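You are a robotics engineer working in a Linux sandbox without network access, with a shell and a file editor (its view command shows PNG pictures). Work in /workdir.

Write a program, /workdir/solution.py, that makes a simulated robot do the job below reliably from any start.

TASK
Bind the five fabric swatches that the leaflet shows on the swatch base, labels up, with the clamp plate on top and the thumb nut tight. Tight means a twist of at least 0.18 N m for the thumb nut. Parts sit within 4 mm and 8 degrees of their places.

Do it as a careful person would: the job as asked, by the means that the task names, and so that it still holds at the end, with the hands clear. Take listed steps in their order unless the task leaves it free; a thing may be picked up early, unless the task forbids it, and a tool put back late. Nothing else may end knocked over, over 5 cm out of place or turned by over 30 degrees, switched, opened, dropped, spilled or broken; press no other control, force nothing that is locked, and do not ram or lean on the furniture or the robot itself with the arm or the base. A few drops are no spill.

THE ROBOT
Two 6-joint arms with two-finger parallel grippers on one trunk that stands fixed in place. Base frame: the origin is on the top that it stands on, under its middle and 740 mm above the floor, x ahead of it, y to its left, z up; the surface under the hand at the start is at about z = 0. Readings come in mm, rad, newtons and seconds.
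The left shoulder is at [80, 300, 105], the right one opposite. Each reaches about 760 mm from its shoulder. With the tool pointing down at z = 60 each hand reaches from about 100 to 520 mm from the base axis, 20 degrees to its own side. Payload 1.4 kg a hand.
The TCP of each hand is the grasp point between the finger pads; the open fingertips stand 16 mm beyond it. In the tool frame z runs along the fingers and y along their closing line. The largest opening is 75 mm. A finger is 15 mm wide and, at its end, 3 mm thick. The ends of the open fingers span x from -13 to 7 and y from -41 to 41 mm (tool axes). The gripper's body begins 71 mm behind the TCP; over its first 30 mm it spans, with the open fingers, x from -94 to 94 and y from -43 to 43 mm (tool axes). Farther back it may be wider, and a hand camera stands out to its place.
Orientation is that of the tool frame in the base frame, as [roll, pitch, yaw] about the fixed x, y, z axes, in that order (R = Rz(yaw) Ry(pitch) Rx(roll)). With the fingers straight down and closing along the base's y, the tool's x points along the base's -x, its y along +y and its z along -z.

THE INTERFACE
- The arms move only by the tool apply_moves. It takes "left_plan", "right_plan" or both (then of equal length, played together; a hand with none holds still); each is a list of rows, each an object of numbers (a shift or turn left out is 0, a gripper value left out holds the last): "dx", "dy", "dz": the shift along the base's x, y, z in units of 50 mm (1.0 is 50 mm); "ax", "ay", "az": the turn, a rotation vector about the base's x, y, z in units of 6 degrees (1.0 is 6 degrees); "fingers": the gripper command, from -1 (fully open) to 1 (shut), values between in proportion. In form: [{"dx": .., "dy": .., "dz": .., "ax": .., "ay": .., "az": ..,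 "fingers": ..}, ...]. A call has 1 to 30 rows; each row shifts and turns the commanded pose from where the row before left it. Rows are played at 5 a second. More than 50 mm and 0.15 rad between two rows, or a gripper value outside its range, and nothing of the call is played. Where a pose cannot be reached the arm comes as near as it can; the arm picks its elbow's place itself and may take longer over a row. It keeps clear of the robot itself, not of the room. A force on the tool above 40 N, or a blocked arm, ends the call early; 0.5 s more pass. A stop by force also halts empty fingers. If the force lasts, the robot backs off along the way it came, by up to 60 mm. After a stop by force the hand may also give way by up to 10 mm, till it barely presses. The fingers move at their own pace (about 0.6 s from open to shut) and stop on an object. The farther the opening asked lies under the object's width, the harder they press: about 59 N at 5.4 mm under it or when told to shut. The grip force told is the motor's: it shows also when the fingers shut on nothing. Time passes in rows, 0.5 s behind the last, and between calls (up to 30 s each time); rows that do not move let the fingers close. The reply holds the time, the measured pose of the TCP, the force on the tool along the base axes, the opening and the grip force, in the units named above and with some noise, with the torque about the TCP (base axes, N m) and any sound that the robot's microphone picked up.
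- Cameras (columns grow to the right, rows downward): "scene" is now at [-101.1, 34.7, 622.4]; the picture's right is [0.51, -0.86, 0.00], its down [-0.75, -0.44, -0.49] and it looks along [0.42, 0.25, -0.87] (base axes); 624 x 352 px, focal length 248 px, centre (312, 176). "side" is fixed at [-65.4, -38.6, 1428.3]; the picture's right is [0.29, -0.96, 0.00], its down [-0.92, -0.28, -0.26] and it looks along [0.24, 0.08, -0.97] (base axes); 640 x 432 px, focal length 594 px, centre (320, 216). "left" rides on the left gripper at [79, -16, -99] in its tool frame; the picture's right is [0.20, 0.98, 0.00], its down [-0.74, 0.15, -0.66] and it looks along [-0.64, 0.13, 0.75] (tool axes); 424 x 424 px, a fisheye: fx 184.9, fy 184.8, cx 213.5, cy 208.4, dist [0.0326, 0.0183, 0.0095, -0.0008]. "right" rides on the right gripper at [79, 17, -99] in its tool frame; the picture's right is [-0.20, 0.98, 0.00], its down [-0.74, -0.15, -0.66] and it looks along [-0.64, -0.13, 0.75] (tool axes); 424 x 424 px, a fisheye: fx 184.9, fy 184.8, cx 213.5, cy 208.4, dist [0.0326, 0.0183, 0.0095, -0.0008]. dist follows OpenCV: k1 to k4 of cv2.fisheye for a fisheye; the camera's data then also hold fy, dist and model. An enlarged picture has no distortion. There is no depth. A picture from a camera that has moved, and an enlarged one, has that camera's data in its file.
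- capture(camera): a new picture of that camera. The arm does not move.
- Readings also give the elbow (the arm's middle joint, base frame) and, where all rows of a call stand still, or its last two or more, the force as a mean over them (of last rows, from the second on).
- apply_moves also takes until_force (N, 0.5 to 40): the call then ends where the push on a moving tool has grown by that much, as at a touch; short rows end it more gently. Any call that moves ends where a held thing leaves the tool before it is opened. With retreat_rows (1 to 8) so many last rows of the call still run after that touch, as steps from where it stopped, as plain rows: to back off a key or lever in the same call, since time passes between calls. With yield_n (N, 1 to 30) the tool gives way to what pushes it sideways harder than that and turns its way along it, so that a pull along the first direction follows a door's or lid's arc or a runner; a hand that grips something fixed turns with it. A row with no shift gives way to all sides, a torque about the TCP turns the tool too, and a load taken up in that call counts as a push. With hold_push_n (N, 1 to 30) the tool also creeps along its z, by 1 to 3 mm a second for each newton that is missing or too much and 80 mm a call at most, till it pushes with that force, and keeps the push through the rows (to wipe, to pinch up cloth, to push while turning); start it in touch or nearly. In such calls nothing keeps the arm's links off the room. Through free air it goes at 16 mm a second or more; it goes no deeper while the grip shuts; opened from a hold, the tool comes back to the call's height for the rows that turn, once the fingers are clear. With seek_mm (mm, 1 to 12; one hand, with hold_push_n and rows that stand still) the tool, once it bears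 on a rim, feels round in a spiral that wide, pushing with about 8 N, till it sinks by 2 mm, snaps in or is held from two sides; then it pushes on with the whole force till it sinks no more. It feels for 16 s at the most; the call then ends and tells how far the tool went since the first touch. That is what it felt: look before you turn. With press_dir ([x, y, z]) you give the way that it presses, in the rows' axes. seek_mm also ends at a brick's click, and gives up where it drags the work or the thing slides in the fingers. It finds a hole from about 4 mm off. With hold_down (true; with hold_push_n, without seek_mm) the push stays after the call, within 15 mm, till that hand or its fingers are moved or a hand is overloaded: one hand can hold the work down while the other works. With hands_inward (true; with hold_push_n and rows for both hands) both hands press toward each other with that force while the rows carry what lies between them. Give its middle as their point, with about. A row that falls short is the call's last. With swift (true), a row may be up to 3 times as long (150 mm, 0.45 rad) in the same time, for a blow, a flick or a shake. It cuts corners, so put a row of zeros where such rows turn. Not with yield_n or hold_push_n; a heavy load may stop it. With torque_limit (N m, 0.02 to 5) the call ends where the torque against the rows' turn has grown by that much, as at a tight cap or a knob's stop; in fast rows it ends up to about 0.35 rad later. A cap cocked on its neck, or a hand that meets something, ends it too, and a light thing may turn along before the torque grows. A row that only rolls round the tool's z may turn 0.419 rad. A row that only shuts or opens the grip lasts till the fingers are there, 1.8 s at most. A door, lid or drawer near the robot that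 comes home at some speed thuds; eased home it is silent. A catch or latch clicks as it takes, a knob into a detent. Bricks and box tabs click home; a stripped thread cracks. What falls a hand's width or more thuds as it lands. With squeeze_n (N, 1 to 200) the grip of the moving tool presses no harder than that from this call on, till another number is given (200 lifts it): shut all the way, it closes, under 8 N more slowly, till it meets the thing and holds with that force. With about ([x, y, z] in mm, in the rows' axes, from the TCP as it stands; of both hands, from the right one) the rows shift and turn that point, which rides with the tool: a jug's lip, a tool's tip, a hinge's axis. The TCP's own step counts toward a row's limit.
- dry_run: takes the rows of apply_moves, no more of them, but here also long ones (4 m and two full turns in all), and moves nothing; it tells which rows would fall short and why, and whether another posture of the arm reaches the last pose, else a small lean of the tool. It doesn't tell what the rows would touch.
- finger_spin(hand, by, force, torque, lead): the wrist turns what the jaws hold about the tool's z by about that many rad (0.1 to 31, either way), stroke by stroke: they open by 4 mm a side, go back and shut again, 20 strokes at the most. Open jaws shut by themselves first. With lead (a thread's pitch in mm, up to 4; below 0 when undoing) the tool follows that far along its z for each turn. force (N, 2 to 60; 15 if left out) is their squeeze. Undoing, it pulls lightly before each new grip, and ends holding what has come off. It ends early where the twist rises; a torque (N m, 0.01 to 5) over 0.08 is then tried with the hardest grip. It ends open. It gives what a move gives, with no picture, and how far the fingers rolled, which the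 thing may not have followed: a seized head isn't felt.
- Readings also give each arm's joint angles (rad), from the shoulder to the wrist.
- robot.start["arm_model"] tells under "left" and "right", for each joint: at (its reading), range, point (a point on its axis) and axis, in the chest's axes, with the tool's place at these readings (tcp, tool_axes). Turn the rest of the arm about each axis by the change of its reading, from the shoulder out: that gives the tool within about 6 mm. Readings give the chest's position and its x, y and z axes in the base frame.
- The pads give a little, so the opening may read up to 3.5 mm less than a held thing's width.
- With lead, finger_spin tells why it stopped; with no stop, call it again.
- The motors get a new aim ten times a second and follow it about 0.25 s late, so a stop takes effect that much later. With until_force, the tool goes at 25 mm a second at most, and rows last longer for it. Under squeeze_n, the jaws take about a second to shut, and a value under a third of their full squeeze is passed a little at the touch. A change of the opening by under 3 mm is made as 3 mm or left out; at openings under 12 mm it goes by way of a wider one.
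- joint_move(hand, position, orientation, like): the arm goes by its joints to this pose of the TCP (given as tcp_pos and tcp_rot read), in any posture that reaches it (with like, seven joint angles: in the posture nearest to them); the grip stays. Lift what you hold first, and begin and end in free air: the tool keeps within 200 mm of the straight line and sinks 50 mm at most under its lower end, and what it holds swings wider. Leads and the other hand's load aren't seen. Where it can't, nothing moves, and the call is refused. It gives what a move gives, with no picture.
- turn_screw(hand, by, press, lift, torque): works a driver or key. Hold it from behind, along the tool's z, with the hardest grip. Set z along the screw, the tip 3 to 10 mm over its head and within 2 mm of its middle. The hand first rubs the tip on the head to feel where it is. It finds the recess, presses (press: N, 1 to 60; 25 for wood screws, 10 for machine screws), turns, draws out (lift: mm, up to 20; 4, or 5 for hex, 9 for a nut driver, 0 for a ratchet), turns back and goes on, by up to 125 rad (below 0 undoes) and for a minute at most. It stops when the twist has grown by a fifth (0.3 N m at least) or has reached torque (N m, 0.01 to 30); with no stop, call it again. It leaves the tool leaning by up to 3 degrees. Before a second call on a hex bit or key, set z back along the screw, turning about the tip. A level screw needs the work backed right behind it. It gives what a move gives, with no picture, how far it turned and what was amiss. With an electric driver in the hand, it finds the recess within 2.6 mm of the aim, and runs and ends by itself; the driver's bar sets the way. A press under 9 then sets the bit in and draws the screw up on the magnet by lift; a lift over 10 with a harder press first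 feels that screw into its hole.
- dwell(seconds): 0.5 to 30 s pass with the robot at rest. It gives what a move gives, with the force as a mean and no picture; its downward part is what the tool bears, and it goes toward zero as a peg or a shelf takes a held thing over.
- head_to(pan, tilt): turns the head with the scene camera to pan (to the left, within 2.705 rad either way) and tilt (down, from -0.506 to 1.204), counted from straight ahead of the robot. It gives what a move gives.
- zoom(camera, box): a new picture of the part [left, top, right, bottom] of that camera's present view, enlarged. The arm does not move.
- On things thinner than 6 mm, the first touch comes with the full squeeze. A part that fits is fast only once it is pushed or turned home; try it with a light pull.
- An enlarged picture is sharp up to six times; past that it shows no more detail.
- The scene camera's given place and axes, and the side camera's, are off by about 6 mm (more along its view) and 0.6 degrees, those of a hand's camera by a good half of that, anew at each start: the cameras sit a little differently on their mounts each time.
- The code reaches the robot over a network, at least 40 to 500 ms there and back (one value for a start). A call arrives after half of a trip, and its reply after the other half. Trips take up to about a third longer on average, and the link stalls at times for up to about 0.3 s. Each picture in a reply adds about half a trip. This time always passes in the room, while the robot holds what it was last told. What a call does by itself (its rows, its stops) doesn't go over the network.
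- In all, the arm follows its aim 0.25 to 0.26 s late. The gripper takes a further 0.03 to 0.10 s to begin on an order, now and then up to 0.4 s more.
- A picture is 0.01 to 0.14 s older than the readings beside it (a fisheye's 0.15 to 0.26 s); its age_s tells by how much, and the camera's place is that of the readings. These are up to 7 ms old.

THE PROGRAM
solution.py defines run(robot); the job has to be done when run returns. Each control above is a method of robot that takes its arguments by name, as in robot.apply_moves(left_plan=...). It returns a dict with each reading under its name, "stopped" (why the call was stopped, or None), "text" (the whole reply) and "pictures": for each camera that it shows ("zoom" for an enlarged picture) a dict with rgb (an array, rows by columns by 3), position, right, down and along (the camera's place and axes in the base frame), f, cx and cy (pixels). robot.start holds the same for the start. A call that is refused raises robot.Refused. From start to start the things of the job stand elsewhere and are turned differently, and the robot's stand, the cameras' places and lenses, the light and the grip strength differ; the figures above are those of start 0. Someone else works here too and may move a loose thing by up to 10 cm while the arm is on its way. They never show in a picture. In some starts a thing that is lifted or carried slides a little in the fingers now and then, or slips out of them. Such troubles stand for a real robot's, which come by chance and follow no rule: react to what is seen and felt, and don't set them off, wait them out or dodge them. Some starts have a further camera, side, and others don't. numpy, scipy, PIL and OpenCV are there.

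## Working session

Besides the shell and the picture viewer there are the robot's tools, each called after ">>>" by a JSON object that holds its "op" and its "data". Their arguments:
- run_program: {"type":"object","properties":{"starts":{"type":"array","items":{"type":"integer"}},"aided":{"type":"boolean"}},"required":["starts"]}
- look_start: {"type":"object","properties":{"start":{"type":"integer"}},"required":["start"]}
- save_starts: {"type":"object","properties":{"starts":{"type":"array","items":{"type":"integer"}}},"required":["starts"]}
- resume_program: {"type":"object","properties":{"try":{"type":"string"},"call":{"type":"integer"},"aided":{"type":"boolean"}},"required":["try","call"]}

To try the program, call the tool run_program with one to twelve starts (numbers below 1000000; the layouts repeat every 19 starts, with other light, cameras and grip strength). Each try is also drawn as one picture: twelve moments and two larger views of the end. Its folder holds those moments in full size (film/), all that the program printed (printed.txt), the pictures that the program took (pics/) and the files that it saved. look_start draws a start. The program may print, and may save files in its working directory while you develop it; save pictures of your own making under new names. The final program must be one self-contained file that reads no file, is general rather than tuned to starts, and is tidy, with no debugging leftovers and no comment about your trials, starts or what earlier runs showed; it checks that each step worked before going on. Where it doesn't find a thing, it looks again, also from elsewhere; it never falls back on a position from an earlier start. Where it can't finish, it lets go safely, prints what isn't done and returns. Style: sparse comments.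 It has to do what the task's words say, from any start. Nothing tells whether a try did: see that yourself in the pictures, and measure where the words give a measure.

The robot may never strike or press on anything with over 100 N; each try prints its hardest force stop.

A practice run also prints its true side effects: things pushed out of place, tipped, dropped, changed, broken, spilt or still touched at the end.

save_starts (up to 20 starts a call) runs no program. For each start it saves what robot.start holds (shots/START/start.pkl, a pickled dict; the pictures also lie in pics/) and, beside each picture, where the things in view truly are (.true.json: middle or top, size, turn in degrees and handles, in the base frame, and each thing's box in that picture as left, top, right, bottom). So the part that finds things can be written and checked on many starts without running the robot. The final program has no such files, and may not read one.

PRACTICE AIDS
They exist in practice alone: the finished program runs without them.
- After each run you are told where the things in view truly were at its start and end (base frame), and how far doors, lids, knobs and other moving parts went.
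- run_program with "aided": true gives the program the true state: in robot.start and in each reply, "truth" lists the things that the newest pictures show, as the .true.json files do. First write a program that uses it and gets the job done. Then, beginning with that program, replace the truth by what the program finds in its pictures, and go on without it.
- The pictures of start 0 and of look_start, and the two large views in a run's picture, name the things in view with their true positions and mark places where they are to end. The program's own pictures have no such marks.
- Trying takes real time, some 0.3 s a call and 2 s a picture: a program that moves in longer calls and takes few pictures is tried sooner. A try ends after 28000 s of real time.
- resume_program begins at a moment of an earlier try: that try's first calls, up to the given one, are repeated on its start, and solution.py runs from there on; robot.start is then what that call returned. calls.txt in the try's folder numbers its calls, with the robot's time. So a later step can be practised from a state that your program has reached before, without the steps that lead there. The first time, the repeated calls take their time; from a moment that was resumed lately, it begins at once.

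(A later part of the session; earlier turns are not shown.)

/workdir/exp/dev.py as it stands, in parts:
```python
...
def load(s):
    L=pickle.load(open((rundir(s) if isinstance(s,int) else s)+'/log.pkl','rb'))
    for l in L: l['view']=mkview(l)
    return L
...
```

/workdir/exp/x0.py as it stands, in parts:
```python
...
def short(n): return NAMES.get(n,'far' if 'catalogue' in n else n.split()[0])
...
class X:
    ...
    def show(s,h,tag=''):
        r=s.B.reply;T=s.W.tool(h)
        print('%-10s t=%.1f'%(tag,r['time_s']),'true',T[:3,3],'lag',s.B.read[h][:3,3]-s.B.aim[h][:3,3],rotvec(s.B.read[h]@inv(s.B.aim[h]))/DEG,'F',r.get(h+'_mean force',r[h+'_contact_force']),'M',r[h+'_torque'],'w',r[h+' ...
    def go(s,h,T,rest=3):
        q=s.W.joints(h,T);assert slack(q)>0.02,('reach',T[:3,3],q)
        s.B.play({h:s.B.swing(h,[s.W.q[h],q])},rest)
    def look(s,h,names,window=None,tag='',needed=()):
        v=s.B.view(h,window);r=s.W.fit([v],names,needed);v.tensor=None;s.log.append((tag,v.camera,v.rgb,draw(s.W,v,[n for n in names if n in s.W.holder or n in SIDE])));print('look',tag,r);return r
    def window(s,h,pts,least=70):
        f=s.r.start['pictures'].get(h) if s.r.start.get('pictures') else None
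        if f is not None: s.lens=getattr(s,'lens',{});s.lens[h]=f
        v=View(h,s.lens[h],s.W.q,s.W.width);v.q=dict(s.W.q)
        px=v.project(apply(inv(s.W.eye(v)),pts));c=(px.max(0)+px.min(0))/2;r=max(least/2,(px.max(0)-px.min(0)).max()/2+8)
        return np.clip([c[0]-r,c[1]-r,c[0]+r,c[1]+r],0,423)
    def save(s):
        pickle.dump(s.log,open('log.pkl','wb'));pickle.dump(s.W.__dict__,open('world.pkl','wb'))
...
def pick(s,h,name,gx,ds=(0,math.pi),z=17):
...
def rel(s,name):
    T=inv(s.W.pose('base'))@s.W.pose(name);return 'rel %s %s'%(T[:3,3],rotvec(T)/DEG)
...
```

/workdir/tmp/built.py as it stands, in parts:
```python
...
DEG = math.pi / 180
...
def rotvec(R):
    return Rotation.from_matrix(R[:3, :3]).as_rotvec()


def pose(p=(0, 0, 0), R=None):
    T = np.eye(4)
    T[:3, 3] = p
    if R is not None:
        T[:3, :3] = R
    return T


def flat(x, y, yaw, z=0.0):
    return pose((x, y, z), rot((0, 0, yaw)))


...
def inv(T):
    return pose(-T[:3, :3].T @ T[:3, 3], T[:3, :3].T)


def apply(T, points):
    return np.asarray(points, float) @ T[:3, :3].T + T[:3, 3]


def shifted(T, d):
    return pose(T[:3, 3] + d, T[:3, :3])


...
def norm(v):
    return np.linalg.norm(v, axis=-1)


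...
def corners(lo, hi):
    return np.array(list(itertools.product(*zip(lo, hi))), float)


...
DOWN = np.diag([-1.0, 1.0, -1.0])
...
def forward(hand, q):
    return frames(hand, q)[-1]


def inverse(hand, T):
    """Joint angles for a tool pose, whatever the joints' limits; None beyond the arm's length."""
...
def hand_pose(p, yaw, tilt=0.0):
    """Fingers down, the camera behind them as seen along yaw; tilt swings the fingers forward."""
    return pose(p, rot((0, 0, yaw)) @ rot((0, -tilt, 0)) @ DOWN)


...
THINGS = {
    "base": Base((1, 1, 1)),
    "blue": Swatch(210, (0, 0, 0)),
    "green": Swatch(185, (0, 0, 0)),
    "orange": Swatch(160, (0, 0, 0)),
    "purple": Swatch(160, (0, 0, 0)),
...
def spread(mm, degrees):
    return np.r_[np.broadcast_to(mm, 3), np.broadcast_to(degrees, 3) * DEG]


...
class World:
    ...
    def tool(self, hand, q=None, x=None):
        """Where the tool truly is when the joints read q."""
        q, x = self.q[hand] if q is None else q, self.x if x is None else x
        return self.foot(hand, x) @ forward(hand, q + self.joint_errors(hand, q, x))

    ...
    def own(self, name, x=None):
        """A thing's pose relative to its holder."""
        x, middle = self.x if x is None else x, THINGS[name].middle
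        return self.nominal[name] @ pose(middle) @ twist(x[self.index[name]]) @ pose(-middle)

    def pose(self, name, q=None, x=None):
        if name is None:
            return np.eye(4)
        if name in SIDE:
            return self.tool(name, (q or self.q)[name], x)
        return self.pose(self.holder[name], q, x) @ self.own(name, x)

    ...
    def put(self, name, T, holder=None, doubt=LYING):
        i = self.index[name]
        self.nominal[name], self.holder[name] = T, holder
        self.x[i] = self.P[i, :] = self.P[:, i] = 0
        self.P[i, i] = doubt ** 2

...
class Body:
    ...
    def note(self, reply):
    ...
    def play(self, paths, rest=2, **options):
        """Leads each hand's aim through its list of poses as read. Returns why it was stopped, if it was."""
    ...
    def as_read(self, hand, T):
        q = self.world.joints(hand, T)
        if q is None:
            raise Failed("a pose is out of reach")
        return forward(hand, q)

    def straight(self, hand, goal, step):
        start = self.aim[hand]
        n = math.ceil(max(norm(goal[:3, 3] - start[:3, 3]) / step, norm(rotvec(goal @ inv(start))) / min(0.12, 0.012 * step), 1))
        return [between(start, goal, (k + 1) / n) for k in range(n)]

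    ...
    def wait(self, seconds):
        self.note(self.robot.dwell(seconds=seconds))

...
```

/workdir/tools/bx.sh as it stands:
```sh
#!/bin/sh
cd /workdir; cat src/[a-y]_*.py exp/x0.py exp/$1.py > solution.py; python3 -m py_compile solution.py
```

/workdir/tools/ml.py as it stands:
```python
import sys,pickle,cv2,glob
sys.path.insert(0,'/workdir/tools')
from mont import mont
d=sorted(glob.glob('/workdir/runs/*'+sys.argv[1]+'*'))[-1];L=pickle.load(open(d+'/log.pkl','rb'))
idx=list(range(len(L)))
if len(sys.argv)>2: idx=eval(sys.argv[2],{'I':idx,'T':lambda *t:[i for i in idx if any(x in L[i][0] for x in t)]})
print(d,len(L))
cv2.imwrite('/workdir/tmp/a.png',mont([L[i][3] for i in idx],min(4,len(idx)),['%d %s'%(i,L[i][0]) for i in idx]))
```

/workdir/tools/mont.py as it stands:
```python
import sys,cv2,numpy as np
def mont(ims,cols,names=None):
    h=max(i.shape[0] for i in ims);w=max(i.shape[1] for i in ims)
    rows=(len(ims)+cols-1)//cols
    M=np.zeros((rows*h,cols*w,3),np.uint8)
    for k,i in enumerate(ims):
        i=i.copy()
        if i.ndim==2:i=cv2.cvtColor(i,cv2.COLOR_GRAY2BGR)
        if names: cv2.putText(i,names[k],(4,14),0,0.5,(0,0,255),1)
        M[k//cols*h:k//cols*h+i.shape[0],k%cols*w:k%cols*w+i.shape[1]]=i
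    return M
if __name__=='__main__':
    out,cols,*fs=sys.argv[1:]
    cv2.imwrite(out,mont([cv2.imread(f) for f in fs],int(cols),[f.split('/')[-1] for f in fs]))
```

```bash
cd /workdir; sed -n '8,200p' runs/013_start23/printed.txt | sed 's/true \[[^]]*\]//; s/  */ /g; s/; the commanded pose.*//; s/stopped in row [0-9]* (left hand)://; s/ w 5.\.. 5.\..//' | grep -v "^look sidezoom\|^\[\]" | cut -c1-210 | head -90
```

```text
base [357.55 146.22] 176.42308756821453 own [-14.77 -0.49 16.81]
--- offset (3, 0)
above t=26.5 lag [-1.53 1.36 4.96] [-0.24 -0.04 -0.46] F [4.4, -1.2, 12.0] M [-0.09, -0.26, -0.03] 
rel [ 4.61 -1.05 85.99] [ 0.22 0.07 -0.47]
seek t=43.5 lag [-0.93 8.36 5.56] [-0.04 2.42 -0.01] F [-0.09, 0.54, 9.79] M [-0.24, -0.35, 0.05] 
rel [ 5.14 -8.39 85.69] [ 0.16 -2.37 -0.03] 17.0s
['the left tool went since the first touch: [0.2, 7.2, 0.8]']
seek t=60.6 lag [-0.6 7.7 -0.5] [-0.87 -0.33 0.29] F [-0.07, 0.64, 9.94] M [-0.27, -0.41, 0.07] 
rel [ 6.01 -16.01 85.41] [ 1. -1.95 0.22] 17.1s
['the left tool went since the first touch: [-1.2, 6.6, -0.5]']
seek t=77.6 lag [-0.6 5.5 0.4] [ 0.71 0.62 -0.57] F [0.04, 0.48, 9.85] M [-0.41, -0.39, 0.03] 
rel [ 7.14 -21.59 85.52] [ 0.29 -2.6 -0.31] 17.0s
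['the left tool went since the first touch: [0.0, 6.9, 0.3]']
seek t=100.5 lag [0. 0. 0.] [0. 0. 0.] F [0.03, 1.13, 8.0] M [-0.08, -0.17, -0.01]  it sank and bears again, or is held from two sides
rel [ 19.82 -52.33 21.92] [-4.58 -7.39 -0.21] 22.9s
['the left tool went since the first touch: [-8.0, 29.6, -63.9]']
out t=105.7 lag [ 1.04 -0.85 -3.49] [ 0. -0.11 -0. ] F [0.85, 0.2, -2.98] M [0.03, -0.03, -0.01] 
base [358.44 146.48] 176.4718125945102 own [-14.84 -0.43 16.38]
--- offset (-2.5, 0)
above t=113.5 lag [-0.51 1.04 4.35] [ 0.14 -0.44 -0.31] F [5.8, -1.1, 14.2] M [-0.03, -0.21, -0.04] 
rel [-2.03 -0.92 85.5 ] [-0.17 0.43 -0.3 ]
seek t=130.5 lag [2.99 3.84 5.45] [ 0.91 2.92 -0.48] F [-0.19, 0.78, 9.81] M [-0.14, -0.23, -0.01] 
rel [-4.33 -4.2 85.35] [-0.74 -2.95 -0.47] 17.0s
['the left tool went since the first touch: [2.7, 3.6, 0.7]']
seek t=147.6 lag [ 2.5 4.6 -0.7] [-1.72 -0.36 1.09] F [0.01, 0.31, 9.92] M [-0.21, -0.19, 0.07] 
rel [-6.8 -8.88 84.98] [ 0.98 -2.45 0.52] 17.1s
['the left tool went since the first touch: [2.3, 3.8, -0.5]']
seek t=164.6 lag [3. 3.2 0.5] [ 0.83 1.76 -0.89] F [-0.39, 0.36, 9.88] M [-0.28, -0.15, -0.02] 
rel [ -9.03 -12.35 84.8 ] [ 0.21 -4.24 -0.32] 17.0s
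['the left tool went since the first touch: [2.7, 3.8, 0.2]']
seek t=181.7 lag [-1. 8. -1.6] [-1.72 -3.12 1.31] F [1.05, 0.03, 9.99] M [-0.15, -0.16, 0.05] 
rel [ -8.66 -20.27 84.53] [ 1.76 -0.99 0.88] 17.1s
['the left tool went since the first touch: [-1.2, 5.4, -1.0]']
out t=183.5 lag [ 6.63 2.91 -5.87] [ 1.14 -1.44 -0.24] F [-6.66, 1.52, -2.63] M [-0.08, -0.05, 0.06] 
base [358.08 146.78] 176.47462193004986 own [-14.89 -0.38 16.31]
--- offset (0, 3)
above t=191.3 lag [4.26 6.25 2.86] [ 1.03 -1.47 -1.23] F [2.6, -0.3, 22.4] M [-0.2, -0.46, 0.02] 
rel [-4.29 -3.54 84.35] [-1.17 1.42 -1.18]
on t=194.3 lag [-1.01 2.73 8.95] [-0.13 -0.34 -0.05] F [2.3, -2.5, 33.1] M [-0.25, -0.54, 0.05] 
rel [-3.18 -6.09 79.1 ] [-1.07 1.78 -1.24]
on t=195.8 lag [-0.35 0.48 8.61] [-0.61 -0.66 -0.22] F [3.4, -3.1, 34.0] M [-0.28, -0.56, 0.11] 
rel [-2.98 -6.26 78.91] [-0.53 2.49 -1.46]
on t=197.0 lag [-0.35 0.18 8.41] [-0.78 -0.65 -0.28] F [3.6, -2.8, 35.7] M [-0.25, -0.59, 0.13] 
rel [-2.8 -6.07 78.73] [ 0.19 3.21 -1.75]
on t=198.6 lag [-0.25 0.18 8.53] [-0.33 -0.73 -0. ] F [1.3, -2.4, 33.9] M [-0.24, -0.54, 0.07] 
rel [-2.71 -6.06 78.84] [ 0.46 3.96 -1.75]
out t=201.3 lag [ 5.8 2.94 -6.66] [ 1.25 -1.22 -0.2 ] F [-2.97, 1.15, -2.82] M [-0.07, -0.06, 0.07] 
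base [356.97 146.25] 176.28939755085395 own [-14.93 -0.32 16.27]
--- offset (-2, -2.5)
above t=209.0 lag [5.51 7.39 3.4 ] [ 1.34 -1.93 -1.15] F [1.7, 1.6, 21.0] M [-0.32, -0.37, 0.01] 
rel [ -7.57 -10.39 85.06] [-1.52 1.86 -1.09]
seek t=226.1 lag [8.11 1.29 5.3 ] [ 3.24 1.06 -2.11] F [-0.11, 0.71, 10.22] M [-0.16, -0.06, -0.04] 
rel [-9.53 -4.68 85.63] [-3.21 -1.28 -2. ] 17.1s
['the left tool went since the first touch: [2.3, -5.3, 0.5]']
seek t=243.1 lag [ 1.6 -5.6 -0.7] [ 0.28 -0.94 0.15] F [0.21, 0.34, 10.16] M [-0.05, -0.06, 0.0] 
rel [-11.72 0.75 85.21] [-3.55 -0.4 -1.81] 17.0s
['the left tool went since the first touch: [1.7, -5.6, -0.4]']
seek t=260.2 lag [ 0.2 -5.6 -0.2] [-0.93 -2.24 0.55] F [0.44, 0.28, 10.15] M [0.1, -0.13, -0.07] 
rel [-12.95 6.51 85.87] [-2.79 1.86 -1.21] 17.1s
['the left tool went since the first touch: [0.2, -7.2, -0.5]']
seek t=277.3 lag [-1.4 -6.8 -0.4] [ 0.11 -0.18 -0. ] F [0.44, 0.32, 10.01] M [0.19, -0.12, -0.07] 
rel [-11.98 13.47 85.46] [-2.89 2.01 -1.21] 17.1s
['the left tool went since the first touch: [-1.2, -7.3, -0.4]']
out t=279.1 lag [-1.36 -2.3 -2.84] [-0.89 0.45 0.14] F [-6.2, 3.19, -2.85] M [0.06, -0.06, -0.07] 
base [357.15 145.85] 176.29621327952452 own [-14.92 -0.31 16.19]
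--- offset (4, 3)
above t=287.4 lag [-4.55 -2.18 3.77] [-1.16 0.7 0.1 ] F [3.6, -1.4, 17.7] M [0.13, -0.5, -0.01] 
rel [ 8.6 5.86 84.59] [ 1.21 -0.61 0.05]
seek t=304.4 lag [-0.45 1.32 5.37] [-0.25 3.59 0.05] F [-0.21, 0.56, 9.88] M [-0.13, -0.38, -0.01] 
rel [ 5.63 1.77 85.12] [ 0.5 -3.54 0.03] 17.0s
['the left tool went since the first touch: [3.4, 4.4, 0.9]']
seek t=321.5 lag [-1. 7.3 -1.1] [-2.32 -1.32 1.46] F [0.51, 0.37, 9.86] M [-0.05, -0.37, 0.07] 
rel [ 6.5 -5.31 84.79] [ 2.77 -2.02 1.33] 17.1s
['the left tool went since the first touch: [-1.9, 4.9, -0.8]']
seek t=338.5 lag [-0.9 4.3 0.9] [ 1.11 1.76 -0.53] F [-0.04, 0.52, 9.83] M [-0.21, -0.36, 0.08] 
rel [ 8.28 -9.76 84.98] [ 1.73 -3.84 0.91] 17.0s
['the left tool went since the first touch: [-0.6, 5.4, 0.6]']
seek t=355.6 lag [-2. 5.9 -0.4] [-0.11 0.12 -0.04] F [0.11, 0.69, 9.83] M [-0.3, -0.35, 0.06] 
rel [ 10.65 -15.55 84.58] [ 1.83 -3.93 0.86] 17.1s
['the left tool went since the first touch: [-1.5, 6.8, -0.3]']
out t=357.4 lag [14.75 -2.91 -8.42] [-0.07 -3.21 -0.23] F [-6.03, 3.39, -2.3] M [-0.03, -0.04, 0.0] 
base [357.91 146.64] 176.35364520267532 own [-14.99 -0.29 15.87]
--- offset (0, 0)
above t=365.2 lag [11.27 -0.99 1.41] [ 0.04 -3.15 -0.47] F [4.8, -0.6, 25.1] M [-0.01, -0.15, -0.03] 
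rel [-12.25 0.31 83.59] [-0.27 3.14 -0.46]
on t=368.6 lag [-0.85 0.05 9.1 ] [-0.19 -0.34 -0.11] F [3.0, -0.7, 37.1] M [-0.12, -0.36, 0.04] 
rel [-11.47 0.51 79.23] [-0.11 3.48 -0.57]
on t=369.9 lag [-0.47 -0.1 9.04] [-0.25 -0.39 -0.11] F [4.7, -0.5, 37.9] M [-0.07, -0.32, 0.13] 
rel [-11.09 0.84 79.2 ] [ 0.11 3.89 -0.68]
on t=371.1 lag [-0.37 -0. 9.1 ] [-0.2 -0.51 0.06] F [4.4, 0.2, 38.4] M [-0.19, -0.26, 0.11] 
```

```bash
cd /workdir; cat > exp/x5.py <<'E'
def run(robot):
    s=X(robot);W,B=s.W,s.B;h='left';D=[]
    def rec(tag): D.append((tag,B.reply['time_s'],inverse(h,B.aim[h]),W.q[h].copy(),B.aim[h][:3,3].copy(),B.read[h][:3,3].copy(),B.reply[h+'_contact_force']))
    rec('start');B.wait(2);rec('start')
    s.go(h,hand_pose((330,330,110),0.2));rec('go')
    for k in range(3): B.wait(1);rec('wait')
    for j in range(6):
        step=[.1,.1,.1,.15,.15,.25][j]*DEG
        for sg in [1]*6+[-1]*12+[1]*6:
            q=inverse(h,B.aim[h]);q[j]+=sg*step;B.play({h:[forward(h,q)]},rest=0);rec('j%d'%j)
    for k in range(3): B.wait(2);rec('wait')
    for step in (1,2):
        for k in range(14): B.play({h:[shifted(B.aim[h],(0,0,-step))]},rest=0);rec('down%d'%step)
        for k in range(2): B.wait(1);rec('wait')
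        B.play({h:B.straight(h,shifted(B.aim[h],(0,0,14*step)),5)});rec('up')
    pickle.dump(D,open('d.pkl','wb'))
E
tools/bx.sh x5
```

```text
(no output)
```

>>> {"op": "run_program", "data": {"starts": [23], "aided": true}}

```text
start 23: the program ran to its end; ended at 213 s after 186 calls; force stops 0; side effects: none; picture: runs/014_start23/film.png
truly, at the start (base frame, mm): swatch base middle [265.0, 152.0, 44.0], turned -94.0 degrees; blue swatch middle [179.0, -141.0, 5.0], turned 14.0 degrees; green swatch middle [469.0, 316.0, 5.0], turned -170.0 degrees; orange swatch middle [372.0, 509.0, 5.0], turned -80.0 degrees; brown swatch middle [461.0, 126.0, 5.0], turned 168.0 degrees; cream swatch middle [306.0, 394.0, 5.0], turned -121.0 degrees; clamp plate middle [488.0, -99.0, 5.0], turned -15.0 degrees; thumb nut middle [218.0, 53.0, 7.0], turned 169.0 degrees; pink catalogue middle [404.0, -355.0, 9.0], turned -93.0 degrees; leaflet middle [650.0, 160.0, 133.0], turned -93.0 degrees; purple swatch middle [354.0, -20.0, 5.0], turned 90.0 degrees; grey swatch middle [354.0, 600.0, 5.0], turned 90.0 degrees
truly, at the end (base frame, mm): swatch base middle [265.0, 152.0, 44.0], turned -94.0 degrees; blue swatch middle [179.0, -141.0, 5.0], turned 14.0 degrees; green swatch middle [469.0, 316.0, 5.0], turned -170.0 degrees; orange swatch middle [372.0, 509.0, 5.0], turned -80.0 degrees; brown swatch middle [461.0, 126.0, 5.0], turned 168.0 degrees; cream swatch middle [306.0, 394.0, 5.0], turned -121.0 degrees; clamp plate middle [488.0, -99.0, 5.0], turned -15.0 degrees; thumb nut middle [218.0, 53.0, 7.0], turned 169.0 degrees; pink catalogue middle [404.0, -355.0, 9.0], turned -93.0 degrees; grey swatch middle [354.0, 600.0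, 5.0], turned 90.0 degrees; purple swatch middle [354.0, -20.0, 5.0], turned 90.0 degrees; leaflet middle [650.0, 160.0, 133.0], turned -93.0 degrees; brown catalogue middle [414.0, 755.0, 9.0], turned -86.0 degrees
```

```bash
cd /workdir; python3 - <<'E'
import pickle,numpy as np
np.set_printoptions(precision=2,suppress=True,linewidth=200)
D=pickle.load(open('runs/014_start23/d.pkl','rb'));dg=180/np.pi
for d in D[:6]: print(d[0],d[1],(d[3]-d[2])*dg,d[5]-d[4])
for j in range(6):
    E=[d for d in D if d[0]=='j%d'%j];c=np.array([d[2][j] for d in E])*dg;m=np.array([d[3][j] for d in E])*dg
    print(j,'cmd ',' '.join('%5.2f'%v for v in c-c[-1]));print(j,'meas',' '.join('%5.2f'%v for v in m-c[-1]))
for d in D[150:]: print(d[0],d[1],(d[3]-d[2])*dg,d[5]-d[4],d[6])
E
```

```text
start 0.0 [0. 0. 0. 0. 0. 0.] [0. 0. 0.]
start 2.7 [-0.02 -0.    0.   -0.   -0.11 -0.02] [ 0.  -0.2  0. ]
go 4.8 [-0.19  0.29 -0.08  0.46 -0.36 -0.84] [-1.6  0.3 -0.6]
wait 6.6 [-0.19  0.29 -0.08  0.46 -0.36 -0.84] [-1.6  0.3 -0.6]
wait 8.4 [-0.19  0.27 -0.06  0.45 -0.36 -0.85] [-1.7  0.3 -0.6]
wait 10.3 [-0.19  0.27 -0.06  0.45 -0.36 -0.85] [-1.7  0.3 -0.6]
0 cmd   0.10  0.20  0.30  0.40  0.50  0.60  0.50  0.40  0.30  0.20  0.10 -0.00 -0.10 -0.20 -0.30 -0.40 -0.50 -0.60 -0.50 -0.40 -0.30 -0.20 -0.10  0.00
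0 meas -0.10 -0.09  0.13  0.15  0.45  0.57  0.55  0.37  0.37  0.37  0.31  0.23  0.07 -0.22 -0.22 -0.22 -0.35 -0.35 -0.35 -0.35 -0.19 -0.17 -0.05 -0.06
1 cmd   0.10  0.20  0.30  0.40  0.50  0.60  0.50  0.40  0.30  0.20  0.10 -0.00 -0.10 -0.20 -0.30 -0.40 -0.50 -0.60 -0.50 -0.40 -0.30 -0.20 -0.10  0.00
1 meas  0.14  0.11  0.14  0.12  0.12  0.54  0.66  0.63  0.63  0.55  0.55  0.23  0.23 -0.11 -0.11 -0.09 -0.09 -0.07 -0.15 -0.17 -0.17 -0.17 -0.11 -0.04
2 cmd   0.10  0.20  0.30  0.40  0.50  0.60  0.50  0.40  0.30  0.20  0.10 -0.00 -0.10 -0.20 -0.30 -0.40 -0.50 -0.60 -0.50 -0.40 -0.30 -0.20 -0.10  0.00
2 meas  0.09  0.09  0.29  0.58  0.60  0.73  0.74  0.39  0.37  0.26  0.09  0.04 -0.13 -0.13 -0.19 -0.32 -0.70 -0.70 -0.67 -0.63 -0.50 -0.30 -0.11  0.09
3 cmd   0.15  0.30  0.45  0.60  0.75  0.90  0.75  0.60  0.45  0.30  0.15  0.00 -0.15 -0.30 -0.45 -0.60 -0.75 -0.90 -0.75 -0.60 -0.45 -0.30 -0.15  0.00
3 meas  0.05  0.02  0.26  0.25  0.40  0.53  0.54  0.59  0.59  0.56  0.53  0.38  0.38  0.36  0.39 -0.38 -0.49 -0.36 -0.36 -0.48 -0.43 -0.38 -0.41 -0.10
4 cmd   0.15  0.30  0.45  0.60  0.75  0.90  0.75  0.60  0.45  0.30  0.15  0.00 -0.15 -0.30 -0.45 -0.60 -0.75 -0.90 -0.75 -0.60 -0.45 -0.30 -0.15  0.00
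4 meas -0.31 -0.07 -0.07 -0.07  0.11  0.11  0.22  0.22  0.22  0.21  0.21  0.21  0.10 -0.03 -0.03 -0.03 -0.37 -0.48 -0.48 -0.48 -0.37 -0.37 -0.37 -0.37
5 cmd   0.25  0.50  0.75  1.00  1.25  1.50  1.25  1.00  0.75  0.50  0.25  0.00 -0.25 -0.50 -0.75 -1.00 -1.25 -1.50 -1.25 -1.00 -0.75 -0.50 -0.25  0.00
5 meas -0.13  0.03  0.03  0.22  0.32  0.92  0.94  0.90  0.90  0.94  0.77  0.65  0.45  0.45 -0.02 -0.18 -0.25 -1.01 -1.03 -1.01 -1.01 -1.03 -0.87 -0.57
wait 165.7 [-0.13  0.01  0.03 -0.07 -0.32 -0.5 ] [ 0.1  0.1 -0.2] [-2.3, 0.1, -2.3]
wait 168.5 [-0.17  0.04  0.   -0.06 -0.32 -0.53] [ 0.2  0.3 -0.2] [-1.4, 0.3, -0.2]
wait 171.3 [-0.16  0.06 -0.02 -0.06 -0.32 -0.53] [ 0.3  0.3 -0.2] [-0.3, -0.3, -0.4]
down1 172.3 [-0.16  0.05 -0.24  0.17 -0.32 -0.53] [0.3 0.3 0.8] [-1.7, -0.2, -0.5]
down1 173.4 [-0.18  0.02 -0.38  0.34 -0.32 -0.55] [0.2 0.4 1.6] [1.2, -0.3, 2.2]
down1 174.4 [-0.2  -0.08 -0.12  0.36 -0.33 -0.57] [-1.   0.3  1.1] [0.1, -0.4, 2.0]
down1 175.6 [-0.19  0.   -0.16  0.42 -0.34 -0.56] [-1.1  0.2  0.9] [1.2, 0.1, 1.4]
down1 176.6 [-0.18 -0.04 -0.06  0.37 -0.34 -0.54] [-1.3  0.1  0.7] [1.4, 0.0, 2.5]
down1 177.6 [-0.18 -0.06  0.03  0.29 -0.34 -0.54] [-1.4  0.1  0.4] [1.3, 0.8, 2.1]
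down1 178.7 [-0.16 -0.07 -0.11  0.45 -0.34 -0.53] [-1.4  0.   1.1] [2.5, 0.3, 1.2]
down1 179.8 [-0.18 -0.09 -0.07  0.42 -0.34 -0.55] [-1.5  0.1  1. ] [1.0, 0.9, 1.4]
down1 180.8 [-0.2  -0.13  0.04  0.35 -0.34 -0.57] [-1.7  0.2  0.7] [1.3, 0.8, 2.5]
down1 181.9 [-0.14 -0.19  0.12  0.22 -0.33 -0.51] [-1.5 -0.1  0.6] [0.7, 0.5, 2.2]
down1 183.0 [-0.14 -0.19 -0.08  0.43 -0.33 -0.5 ] [-1.4 -0.1  1.5] [1.1, -0.2, 2.5]
down1 184.0 [-0.12 -0.21  0.03  0.33 -0.33 -0.49] [-1.5 -0.2  1.1] [1.8, -0.2, 1.8]
down1 185.0 [-0.16 -0.13 -0.1   0.49 -0.34 -0.53] [-1.6  0.   1.3] [1.1, -0.5, 2.5]
down1 186.1 [-0.18 -0.08 -0.2   0.42 -0.33 -0.55] [-0.9  0.2  1.4] [-0.2, 0.4, 2.5]
wait 187.9 [-0.17 -0.15  0.07  0.23 -0.33 -0.54] [-1.3  0.1  0.6] [0.1, 0.7, 1.2]
wait 189.7 [-0.17 -0.17  0.11  0.2  -0.33 -0.54] [-1.4  0.1  0.5] [-0.3, 0.7, 2.4]
up 191.6 [-0.22  0.08  0.16 -0.38 -0.31 -0.47] [ 0.8  0.6 -1.2] [-0.5, -0.3, -3.3]
down2 192.6 [-0.25  0.08 -0.01  0.13 -0.34 -0.5 ] [-0.6  0.5 -0.2] [4.9, 1.4, 1.3]
down2 193.7 [-0.25  0.1  -0.    0.39 -0.35 -0.5 ] [-1.7  0.3 -0.1] [3.9, 0.7, 2.1]
down2 194.9 [-0.22  0.   -0.14  0.4  -0.34 -0.48] [-1.1  0.3  0.8] [0.8, -0.3, 2.0]
down2 195.9 [-0.19 -0.02 -0.04  0.44 -0.35 -0.56] [-1.7  0.1  0.6] [1.7, 0.4, 1.4]
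down2 197.0 [-0.13 -0.06 -0.27  0.48 -0.27 -0.5 ] [-0.8  0.1  1.6] [1.2, -0.1, 2.2]
down2 198.1 [-0.17 -0.07 -0.21  0.43 -0.27 -0.54] [-0.9  0.3  1.4] [-0.2, -0.3, 1.9]
down2 199.1 [-0.1  -0.11 -0.19  0.45 -0.27 -0.47] [-1.  -0.1  1.5] [-0.9, 0.7, 2.0]
down2 200.2 [-0.13 -0.11 -0.27  0.54 -0.27 -0.5 ] [-1.   0.1  1.9] [0.0, 0.9, 2.5]
down2 201.2 [-0.11 -0.15 -0.24  0.48 -0.27 -0.48] [-0.9  0.   1.9] [0.4, -1.0, 2.5]
down2 202.3 [-0.14 -0.14 -0.06  0.35 -0.27 -0.51] [-1.2  0.1  1.1] [-1.6, -0.9, 2.5]
down2 203.3 [-0.16 -0.17 -0.05  0.37 -0.27 -0.41] [-1.3  0.1  1.2] [-0.2, 0.3, 2.2]
down2 204.4 [-0.16 -0.22 -0.17  0.54 -0.27 -0.41] [-1.4  0.1  2. ] [-1.4, 0.7, 2.5]
down2 205.4 [-0.14 -0.2  -0.19  0.55 -0.27 -0.39] [-1.3  0.   2. ] [-0.4, 0.7, 2.7]
down2 206.5 [-0.15 -0.22 -0.25  0.56 -0.27 -0.4 ] [-1.1  0.1  2.3] [0.0, -0.7, 3.1]
wait 208.3 [-0.15 -0.2  -0.25  0.55 -0.27 -0.4 ] [-1.   0.1  2.2] [-0.5, -0.8, 2.1]
wait 210.2 [-0.15 -0.21 -0.21  0.52 -0.27 -0.4 ] [-1.1  0.1  2.1] [-0.1, 0.3, 1.2]
up 212.6 [-0.26  0.22  0.22 -0.34 -0.33 -0.46] [ 0.4  0.7 -2. ] [0.5, 0.2, -2.4]
```

```bash
cd /workdir
cat >> exp/x0.py <<'E'
def steer(s,h,at,point,top,target,trim,tol=0.45):
    """at(x,y,z): tool pose; point(): xyz of the hole in base frame"""
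    W,B=s.W,s.B
    for rnd in range(8):
        for z in ((12,10,8,6.3,4.8,3.5,2.5) if rnd==0 else (9,6.3,4.8,3.5,2.5)):
            B.play({h:B.straight(h,shifted(B.as_read(h,at(*target,top+z)),trim),4)},rest=0)
            e=np.r_[target,top+z]-point()
            if z==2.5 and norm(e[:2])<tol+.05*rnd: return rnd
            if z<9: trim+=W.pose('base')[:3,:3]@(e*(.7,.7,.5))
    return -1
E
cat > exp/x6.py <<'E'
def run(robot):
    s=X(robot);W,B=s.W,s.B
    try: body(s,W,B)
    finally: s.save()
def body(s,W,B):
    h='left'
    s.look(h,[h],[135,150,295,220],'tips');s.look(h,THINGS,None,'v0')
    name='nut';P=W.pose(name);W.put(name,flat(P[0,3],P[1,3],-1.0),None,spread((2,2,.02),.02))
    pick(s,h,name,0,(0,),z=18);s.go(h,shifted(W.tool(h),(0,0,55)))
    def zn(tag,need=()): return s.look(h,[name],s.window(h,apply(W.pose(name),corners((-20,-20,-8),(20,20,14)))),tag,need)
    zn('nut');print(W.own(name)[:3,3],rotvec(W.own(name)[:3,:3]@DOWN)/DEG,np.sqrt(np.diag(W.P)[W.index[name]])/spread(1,1))
    def ng(*d):
        T=hand_pose((0,0,0),0.2);return shifted(T,apply(W.pose('base'),d)-apply(T@W.own(name),(0,0,0)))
    for d in ((45,0,98),(0,-24,96),(0,24,96)):
        s.go(h,ng(*d));s.look(h,['base',name],s.window(h,np.vstack([apply(W.pose('base'),corners((-35,-40,16),(40,40,86))),apply(W.pose(name),corners((-13,-13,0),(13,13,14)))])),'nutside');print(rel(s,name))
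    point=lambda:(inv(W.pose('base'))@W.pose(name))[:3,3]
    trim=np.zeros(3)
    for off in ((0,0),(1.5,0),(-1.5,0),(0,1.5),(0,-1.5),(3,0),(0,3),(0,0)):
        n=steer(s,h,ng,point,86.5,np.array(off,float),trim);a=point()
        B.play({h:B.straight(h,shifted(B.as_read(h,ng(*off,81.5)),trim),1.5)},rest=1);print(off,'rounds',n,a,point(),'F',B.reply[h+'_contact_force'],'trim',trim)
        if off==(0,0): zn('on',['x'])
    B.play({h:[shifted(B.aim[h],(0,0,2))]});s.show(h,'eased')
    for k in range(4):
        t=B.reply['time_s'];B.note(s.r.finger_spin(hand=h,by=6.3,force=15,torque=0.06,lead=1.0));s.show(h,'spin');print([l for l in B.reply['text'].split('\n') if not l.startswith(('left_','right_','chest','head','time'))],'%.1f'%(B.reply['time_s']-t),rel(s,name))
        zn('spun',['x']);print([(t['name'],t['centre'],t['yaw']) for t in s.r.capture(camera=h)['truth'] if short(t['name']) in('nut','base')])
E
tools/bx.sh x6
```

```text
(no output)
```

>>> {"op": "run_program", "data": {"starts": [23], "aided": true}}

```text
start 23: the program ran to its end; ended at 249 s after 137 calls; force stops 0; side effects: sw nut is still touched; picture: runs/015_start23/film.png
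truly, at the start (base frame, mm): swatch base middle [265.0, 152.0, 44.0], turned -94.0 degrees; blue swatch middle [179.0, -141.0, 5.0], turned 14.0 degrees; green swatch middle [469.0, 316.0, 5.0], turned -170.0 degrees; orange swatch middle [372.0, 509.0, 5.0], turned -80.0 degrees; brown swatch middle [461.0, 126.0, 5.0], turned 168.0 degrees; cream swatch middle [306.0, 394.0, 5.0], turned -121.0 degrees; clamp plate middle [488.0, -99.0, 5.0], turned -15.0 degrees; thumb nut middle [218.0, 53.0, 7.0], turned 169.0 degrees; pink catalogue middle [404.0, -355.0, 9.0], turned -93.0 degrees; leaflet middle [650.0, 160.0, 133.0], turned -93.0 degrees; purple swatch middle [354.0, -20.0, 5.0], turned 90.0 degrees; grey swatch middle [354.0, 600.0, 5.0], turned 90.0 degrees
truly, at the end (base frame, mm): swatch base middle [268.0, 152.0, 44.0], turned -94.0 degrees; blue swatch middle [179.0, -141.0, 5.0], turned 14.0 degrees; green swatch middle [469.0, 316.0, 5.0], turned -170.0 degrees; orange swatch middle [372.0, 509.0, 5.0], turned -80.0 degrees; brown swatch middle [461.0, 126.0, 5.0], turned 168.0 degrees; cream swatch middle [306.0, 394.0, 5.0], turned -121.0 degrees; clamp plate middle [488.0, -99.0, 5.0], turned -15.0 degrees; thumb nut middle [360.0, 146.0, 91.0], turned 103.0 degrees; pink catalogue middle [404.0, -355.0, 9.0], turned -93.0 degrees; purple swatch middle [354.0, -20.0, 5.0], turned 90.0 degrees; leaflet middle [650.0, 160.0, 133.0], turned -93.0 degrees
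2 [-1.53 -0.02 89.46] [-1.29  0.56 85.89] F [7.4, -2.8, 11.2] trim [ 0.94  1.52 -1.77]
(0, 1.5) rounds 0 [-0.1   1.32 89.74] [ 0.25  1.65 88.24] F [4.7, -0.7, 16.3] trim [ 1.04  0.94 -2.48]
(0, -1.5) rounds 0 [ 0.15 -1.52 89.64] [ 0.77 -0.8  88.31] F [3.7, -2.1, 17.8] trim [ 0.88  2.   -3.24]
(3, 0) rounds 0 [ 3.11 -0.19 89.39] [ 3.32 -0.01 88.26] F [4.3, -0.9, 18.5] trim [ 0.8   1.08 -3.29]
(0, 3) rounds 1 [ 0.39  2.88 89.64] [ 0.79  3.1  88.52] F [4.3, -0.5, 18.2] trim [ 0.03  0.84 -3.68]
(0, 0) rounds 0 [-0.16  0.11 89.56] [ 0.38  0.8  88.15] F [4.5, -0.9, 19.5] trim [ 0.15  1.77 -4.22]
look on {'nut': False}
eased      t=158.9 true [355.77 146.48 106.41] lag [-0.57 -2.23  9.01] [-0.83 -0.1   0.29] F [2.49, -0.85, 14.57] M [0.04, -0.23, 0.06] w 24.3 56.8 
spin       t=190.1 true [357.16 143.64  98.82] lag [ 1.33 -1.23  0.71] [  -5.98    4.3  -163.66] F [4.7, -0.7, -0.2] M [0.01, 0.15, 0.0] w 24.7 14.9 the arm has no room for the strokes
['fingers rolled: 2.496', 'strokes: 5', 'stopped: the arm has no room for the strokes'] 31.2 rel [ 2.36  3.42 80.75] [-1.22 -0.85 31.76]
look spun {'nut': False}
[('swatch base', [267.0, 153.0, 44.0], -94.0), ('thumb nut', [360.0, 146.0, 91.0], 100.0)]
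spin       t=216.4 true [353.62 141.51  96.88] lag [-1.67 -3.43 -0.89] [  -6.05    5.75 -164.4 ] F [-0.8, 4.3, -0.8] M [-0.12, 0.0, 0.08] w 24.8 14.5 the arm has no room for the strokes
['fingers rolled: 0.052', 'strokes: 3', 'stopped: the arm has no room for the strokes'] 26.3 rel [ 5.87  5.46 78.82] [-2.25 -0.94 30.96]
look spun {'nut': False}
[('swatch base', [268.0, 152.0, 44.0], -94.0), ('thumb nut', [360.0, 146.0, 91.0], 100.0)]
spin       t=243.8 true [349.8  139.86  92.57] lag [-5.47 -5.03 -5.19] [  -5.66    5.51 -165.28] F [0.0, 0.1, 0.6] M [-0.05, 0.03, 0.06] w 23.4 9.5 the arm has no room for the strokes
['fingers rolled: 0.052', 'strokes: 3', 'stopped: the arm has no room for the strokes'] 27.4 rel [ 9.48  7.36 74.5 ] [-2.04 -0.66 30.11]
look spun {'nut': False}
[('swatch base', [268.0, 152.0, 44.0], -94.0), ('thumb nut', [360.0, 146.0, 91.0], 87.0)]
spin       t=248.2 true [343.07 138.23  92.12] lag [-12.17  -6.63  -5.49] [  -7.83    5.19 -165.73] F [2.02, -1.29, 1.02] M [0.03, -0.06, 0.02] w 6.6 0.5 the grip shut on nothing
['fingers rolled: 0.0', 'strokes: 0', 'stopped: the grip shut on nothing'] 4.4 rel [16.54  9.56 74.1 ] [-1.91 -2.17 29.58]
look spun {'nut': False}
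[('swatch base', [268.0, 152.0, 44.0], -94.0), ('thumb nut', [360.0, 146.0, 91.0], 103.0)]
```

```bash
cd /workdir; sed -n '3,22p' runs/015_start23/printed.txt | cut -c1-200; python3 tools/ml.py 015_ 'I[3:]'
```

```text
look hover {'base': True, 'blue': True, 'green': True, 'purple': True, 'brown': True, 'nut': True}
look low {'nut': True}
down       t=12.0 true [218.84  54.07  19.13] lag [1.06 1.39 2.12] [ 0.07 -0.14 -0.1 ] F [-0.5, 0.31, 2.29] M [0.07, -0.02, -0.05] w 75.0 0.0 
grip       t=14.0 true [217.83  53.66  18.2 ] lag [0.06 0.99 1.22] [ 0.21 -0.05 -0.33] F [-1.21, 2.5, 1.32] M [0.06, 0.04, -0.07] w 24.3 56.9 
lifted     t=17.1 true [218.78  51.22  66.62] lag [ 0.99 -1.41 -1.38] [ 0.23 -0.18 -0.28] F [1.56, -1.33, -2.99] M [-0.04, -0.04, -0.05] w 24.3 57.0 
look nut {'nut': True}
[-1.43 -0.53 17.97] [ 1.01 -0.07 -0.34] [0.68 0.22 0.8  0.94 0.81 2.  ]
look nutside {'base': True, 'nut': True}
rel [45.97 -0.89 97.44] [  -0.08    0.83 -165.21]
look nutside {'base': True, 'nut': True}
rel [ -2.38 -22.47  96.22] [  -1.      0.86 -163.69]
look nutside {'base': True, 'nut': False}
rel [-0.29 23.11 97.35] [  -0.85    0.96 -165.05]
(0, 0) rounds 1 [-0.07  0.25 89.44] [-0.34  0.53 86.2 ] F [6.5, -2.5, 11.5] trim [ 2.18 -0.82 -0.57]
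look on {'nut': False}
(1.5, 0) rounds 4 [ 1.99 -0.37 89.61] [ 2.64  0.43 88.36] F [3.9, -0.6, 17.5] trim [ 0.98  0.71 -2.2 ]
(-1.5, 0) rounds 2 [-1.53 -0.02 89.46] [-1.29  0.56 85.89] F [7.4, -2.8, 11.2] trim [ 0.94  1.52 -1.77]
(0, 1.5) rounds 0 [-0.1   1.32 89.74] [ 0.25  1.65 88.24] F [4.7, -0.7, 16.3] trim [ 1.04  0.94 -2.48]
(0, -1.5) rounds 0 [ 0.15 -1.52 89.64] [ 0.77 -0.8  88.31] F [3.7, -2.1, 17.8] trim [ 0.88  2.   -3.24]
(3, 0) rounds 0 [ 3.11 -0.19 89.39] [ 3.32 -0.01 88.26] F [4.3, -0.9, 18.5] trim [ 0.8   1.08 -3.29]
/workdir/runs/015_start23 14
```

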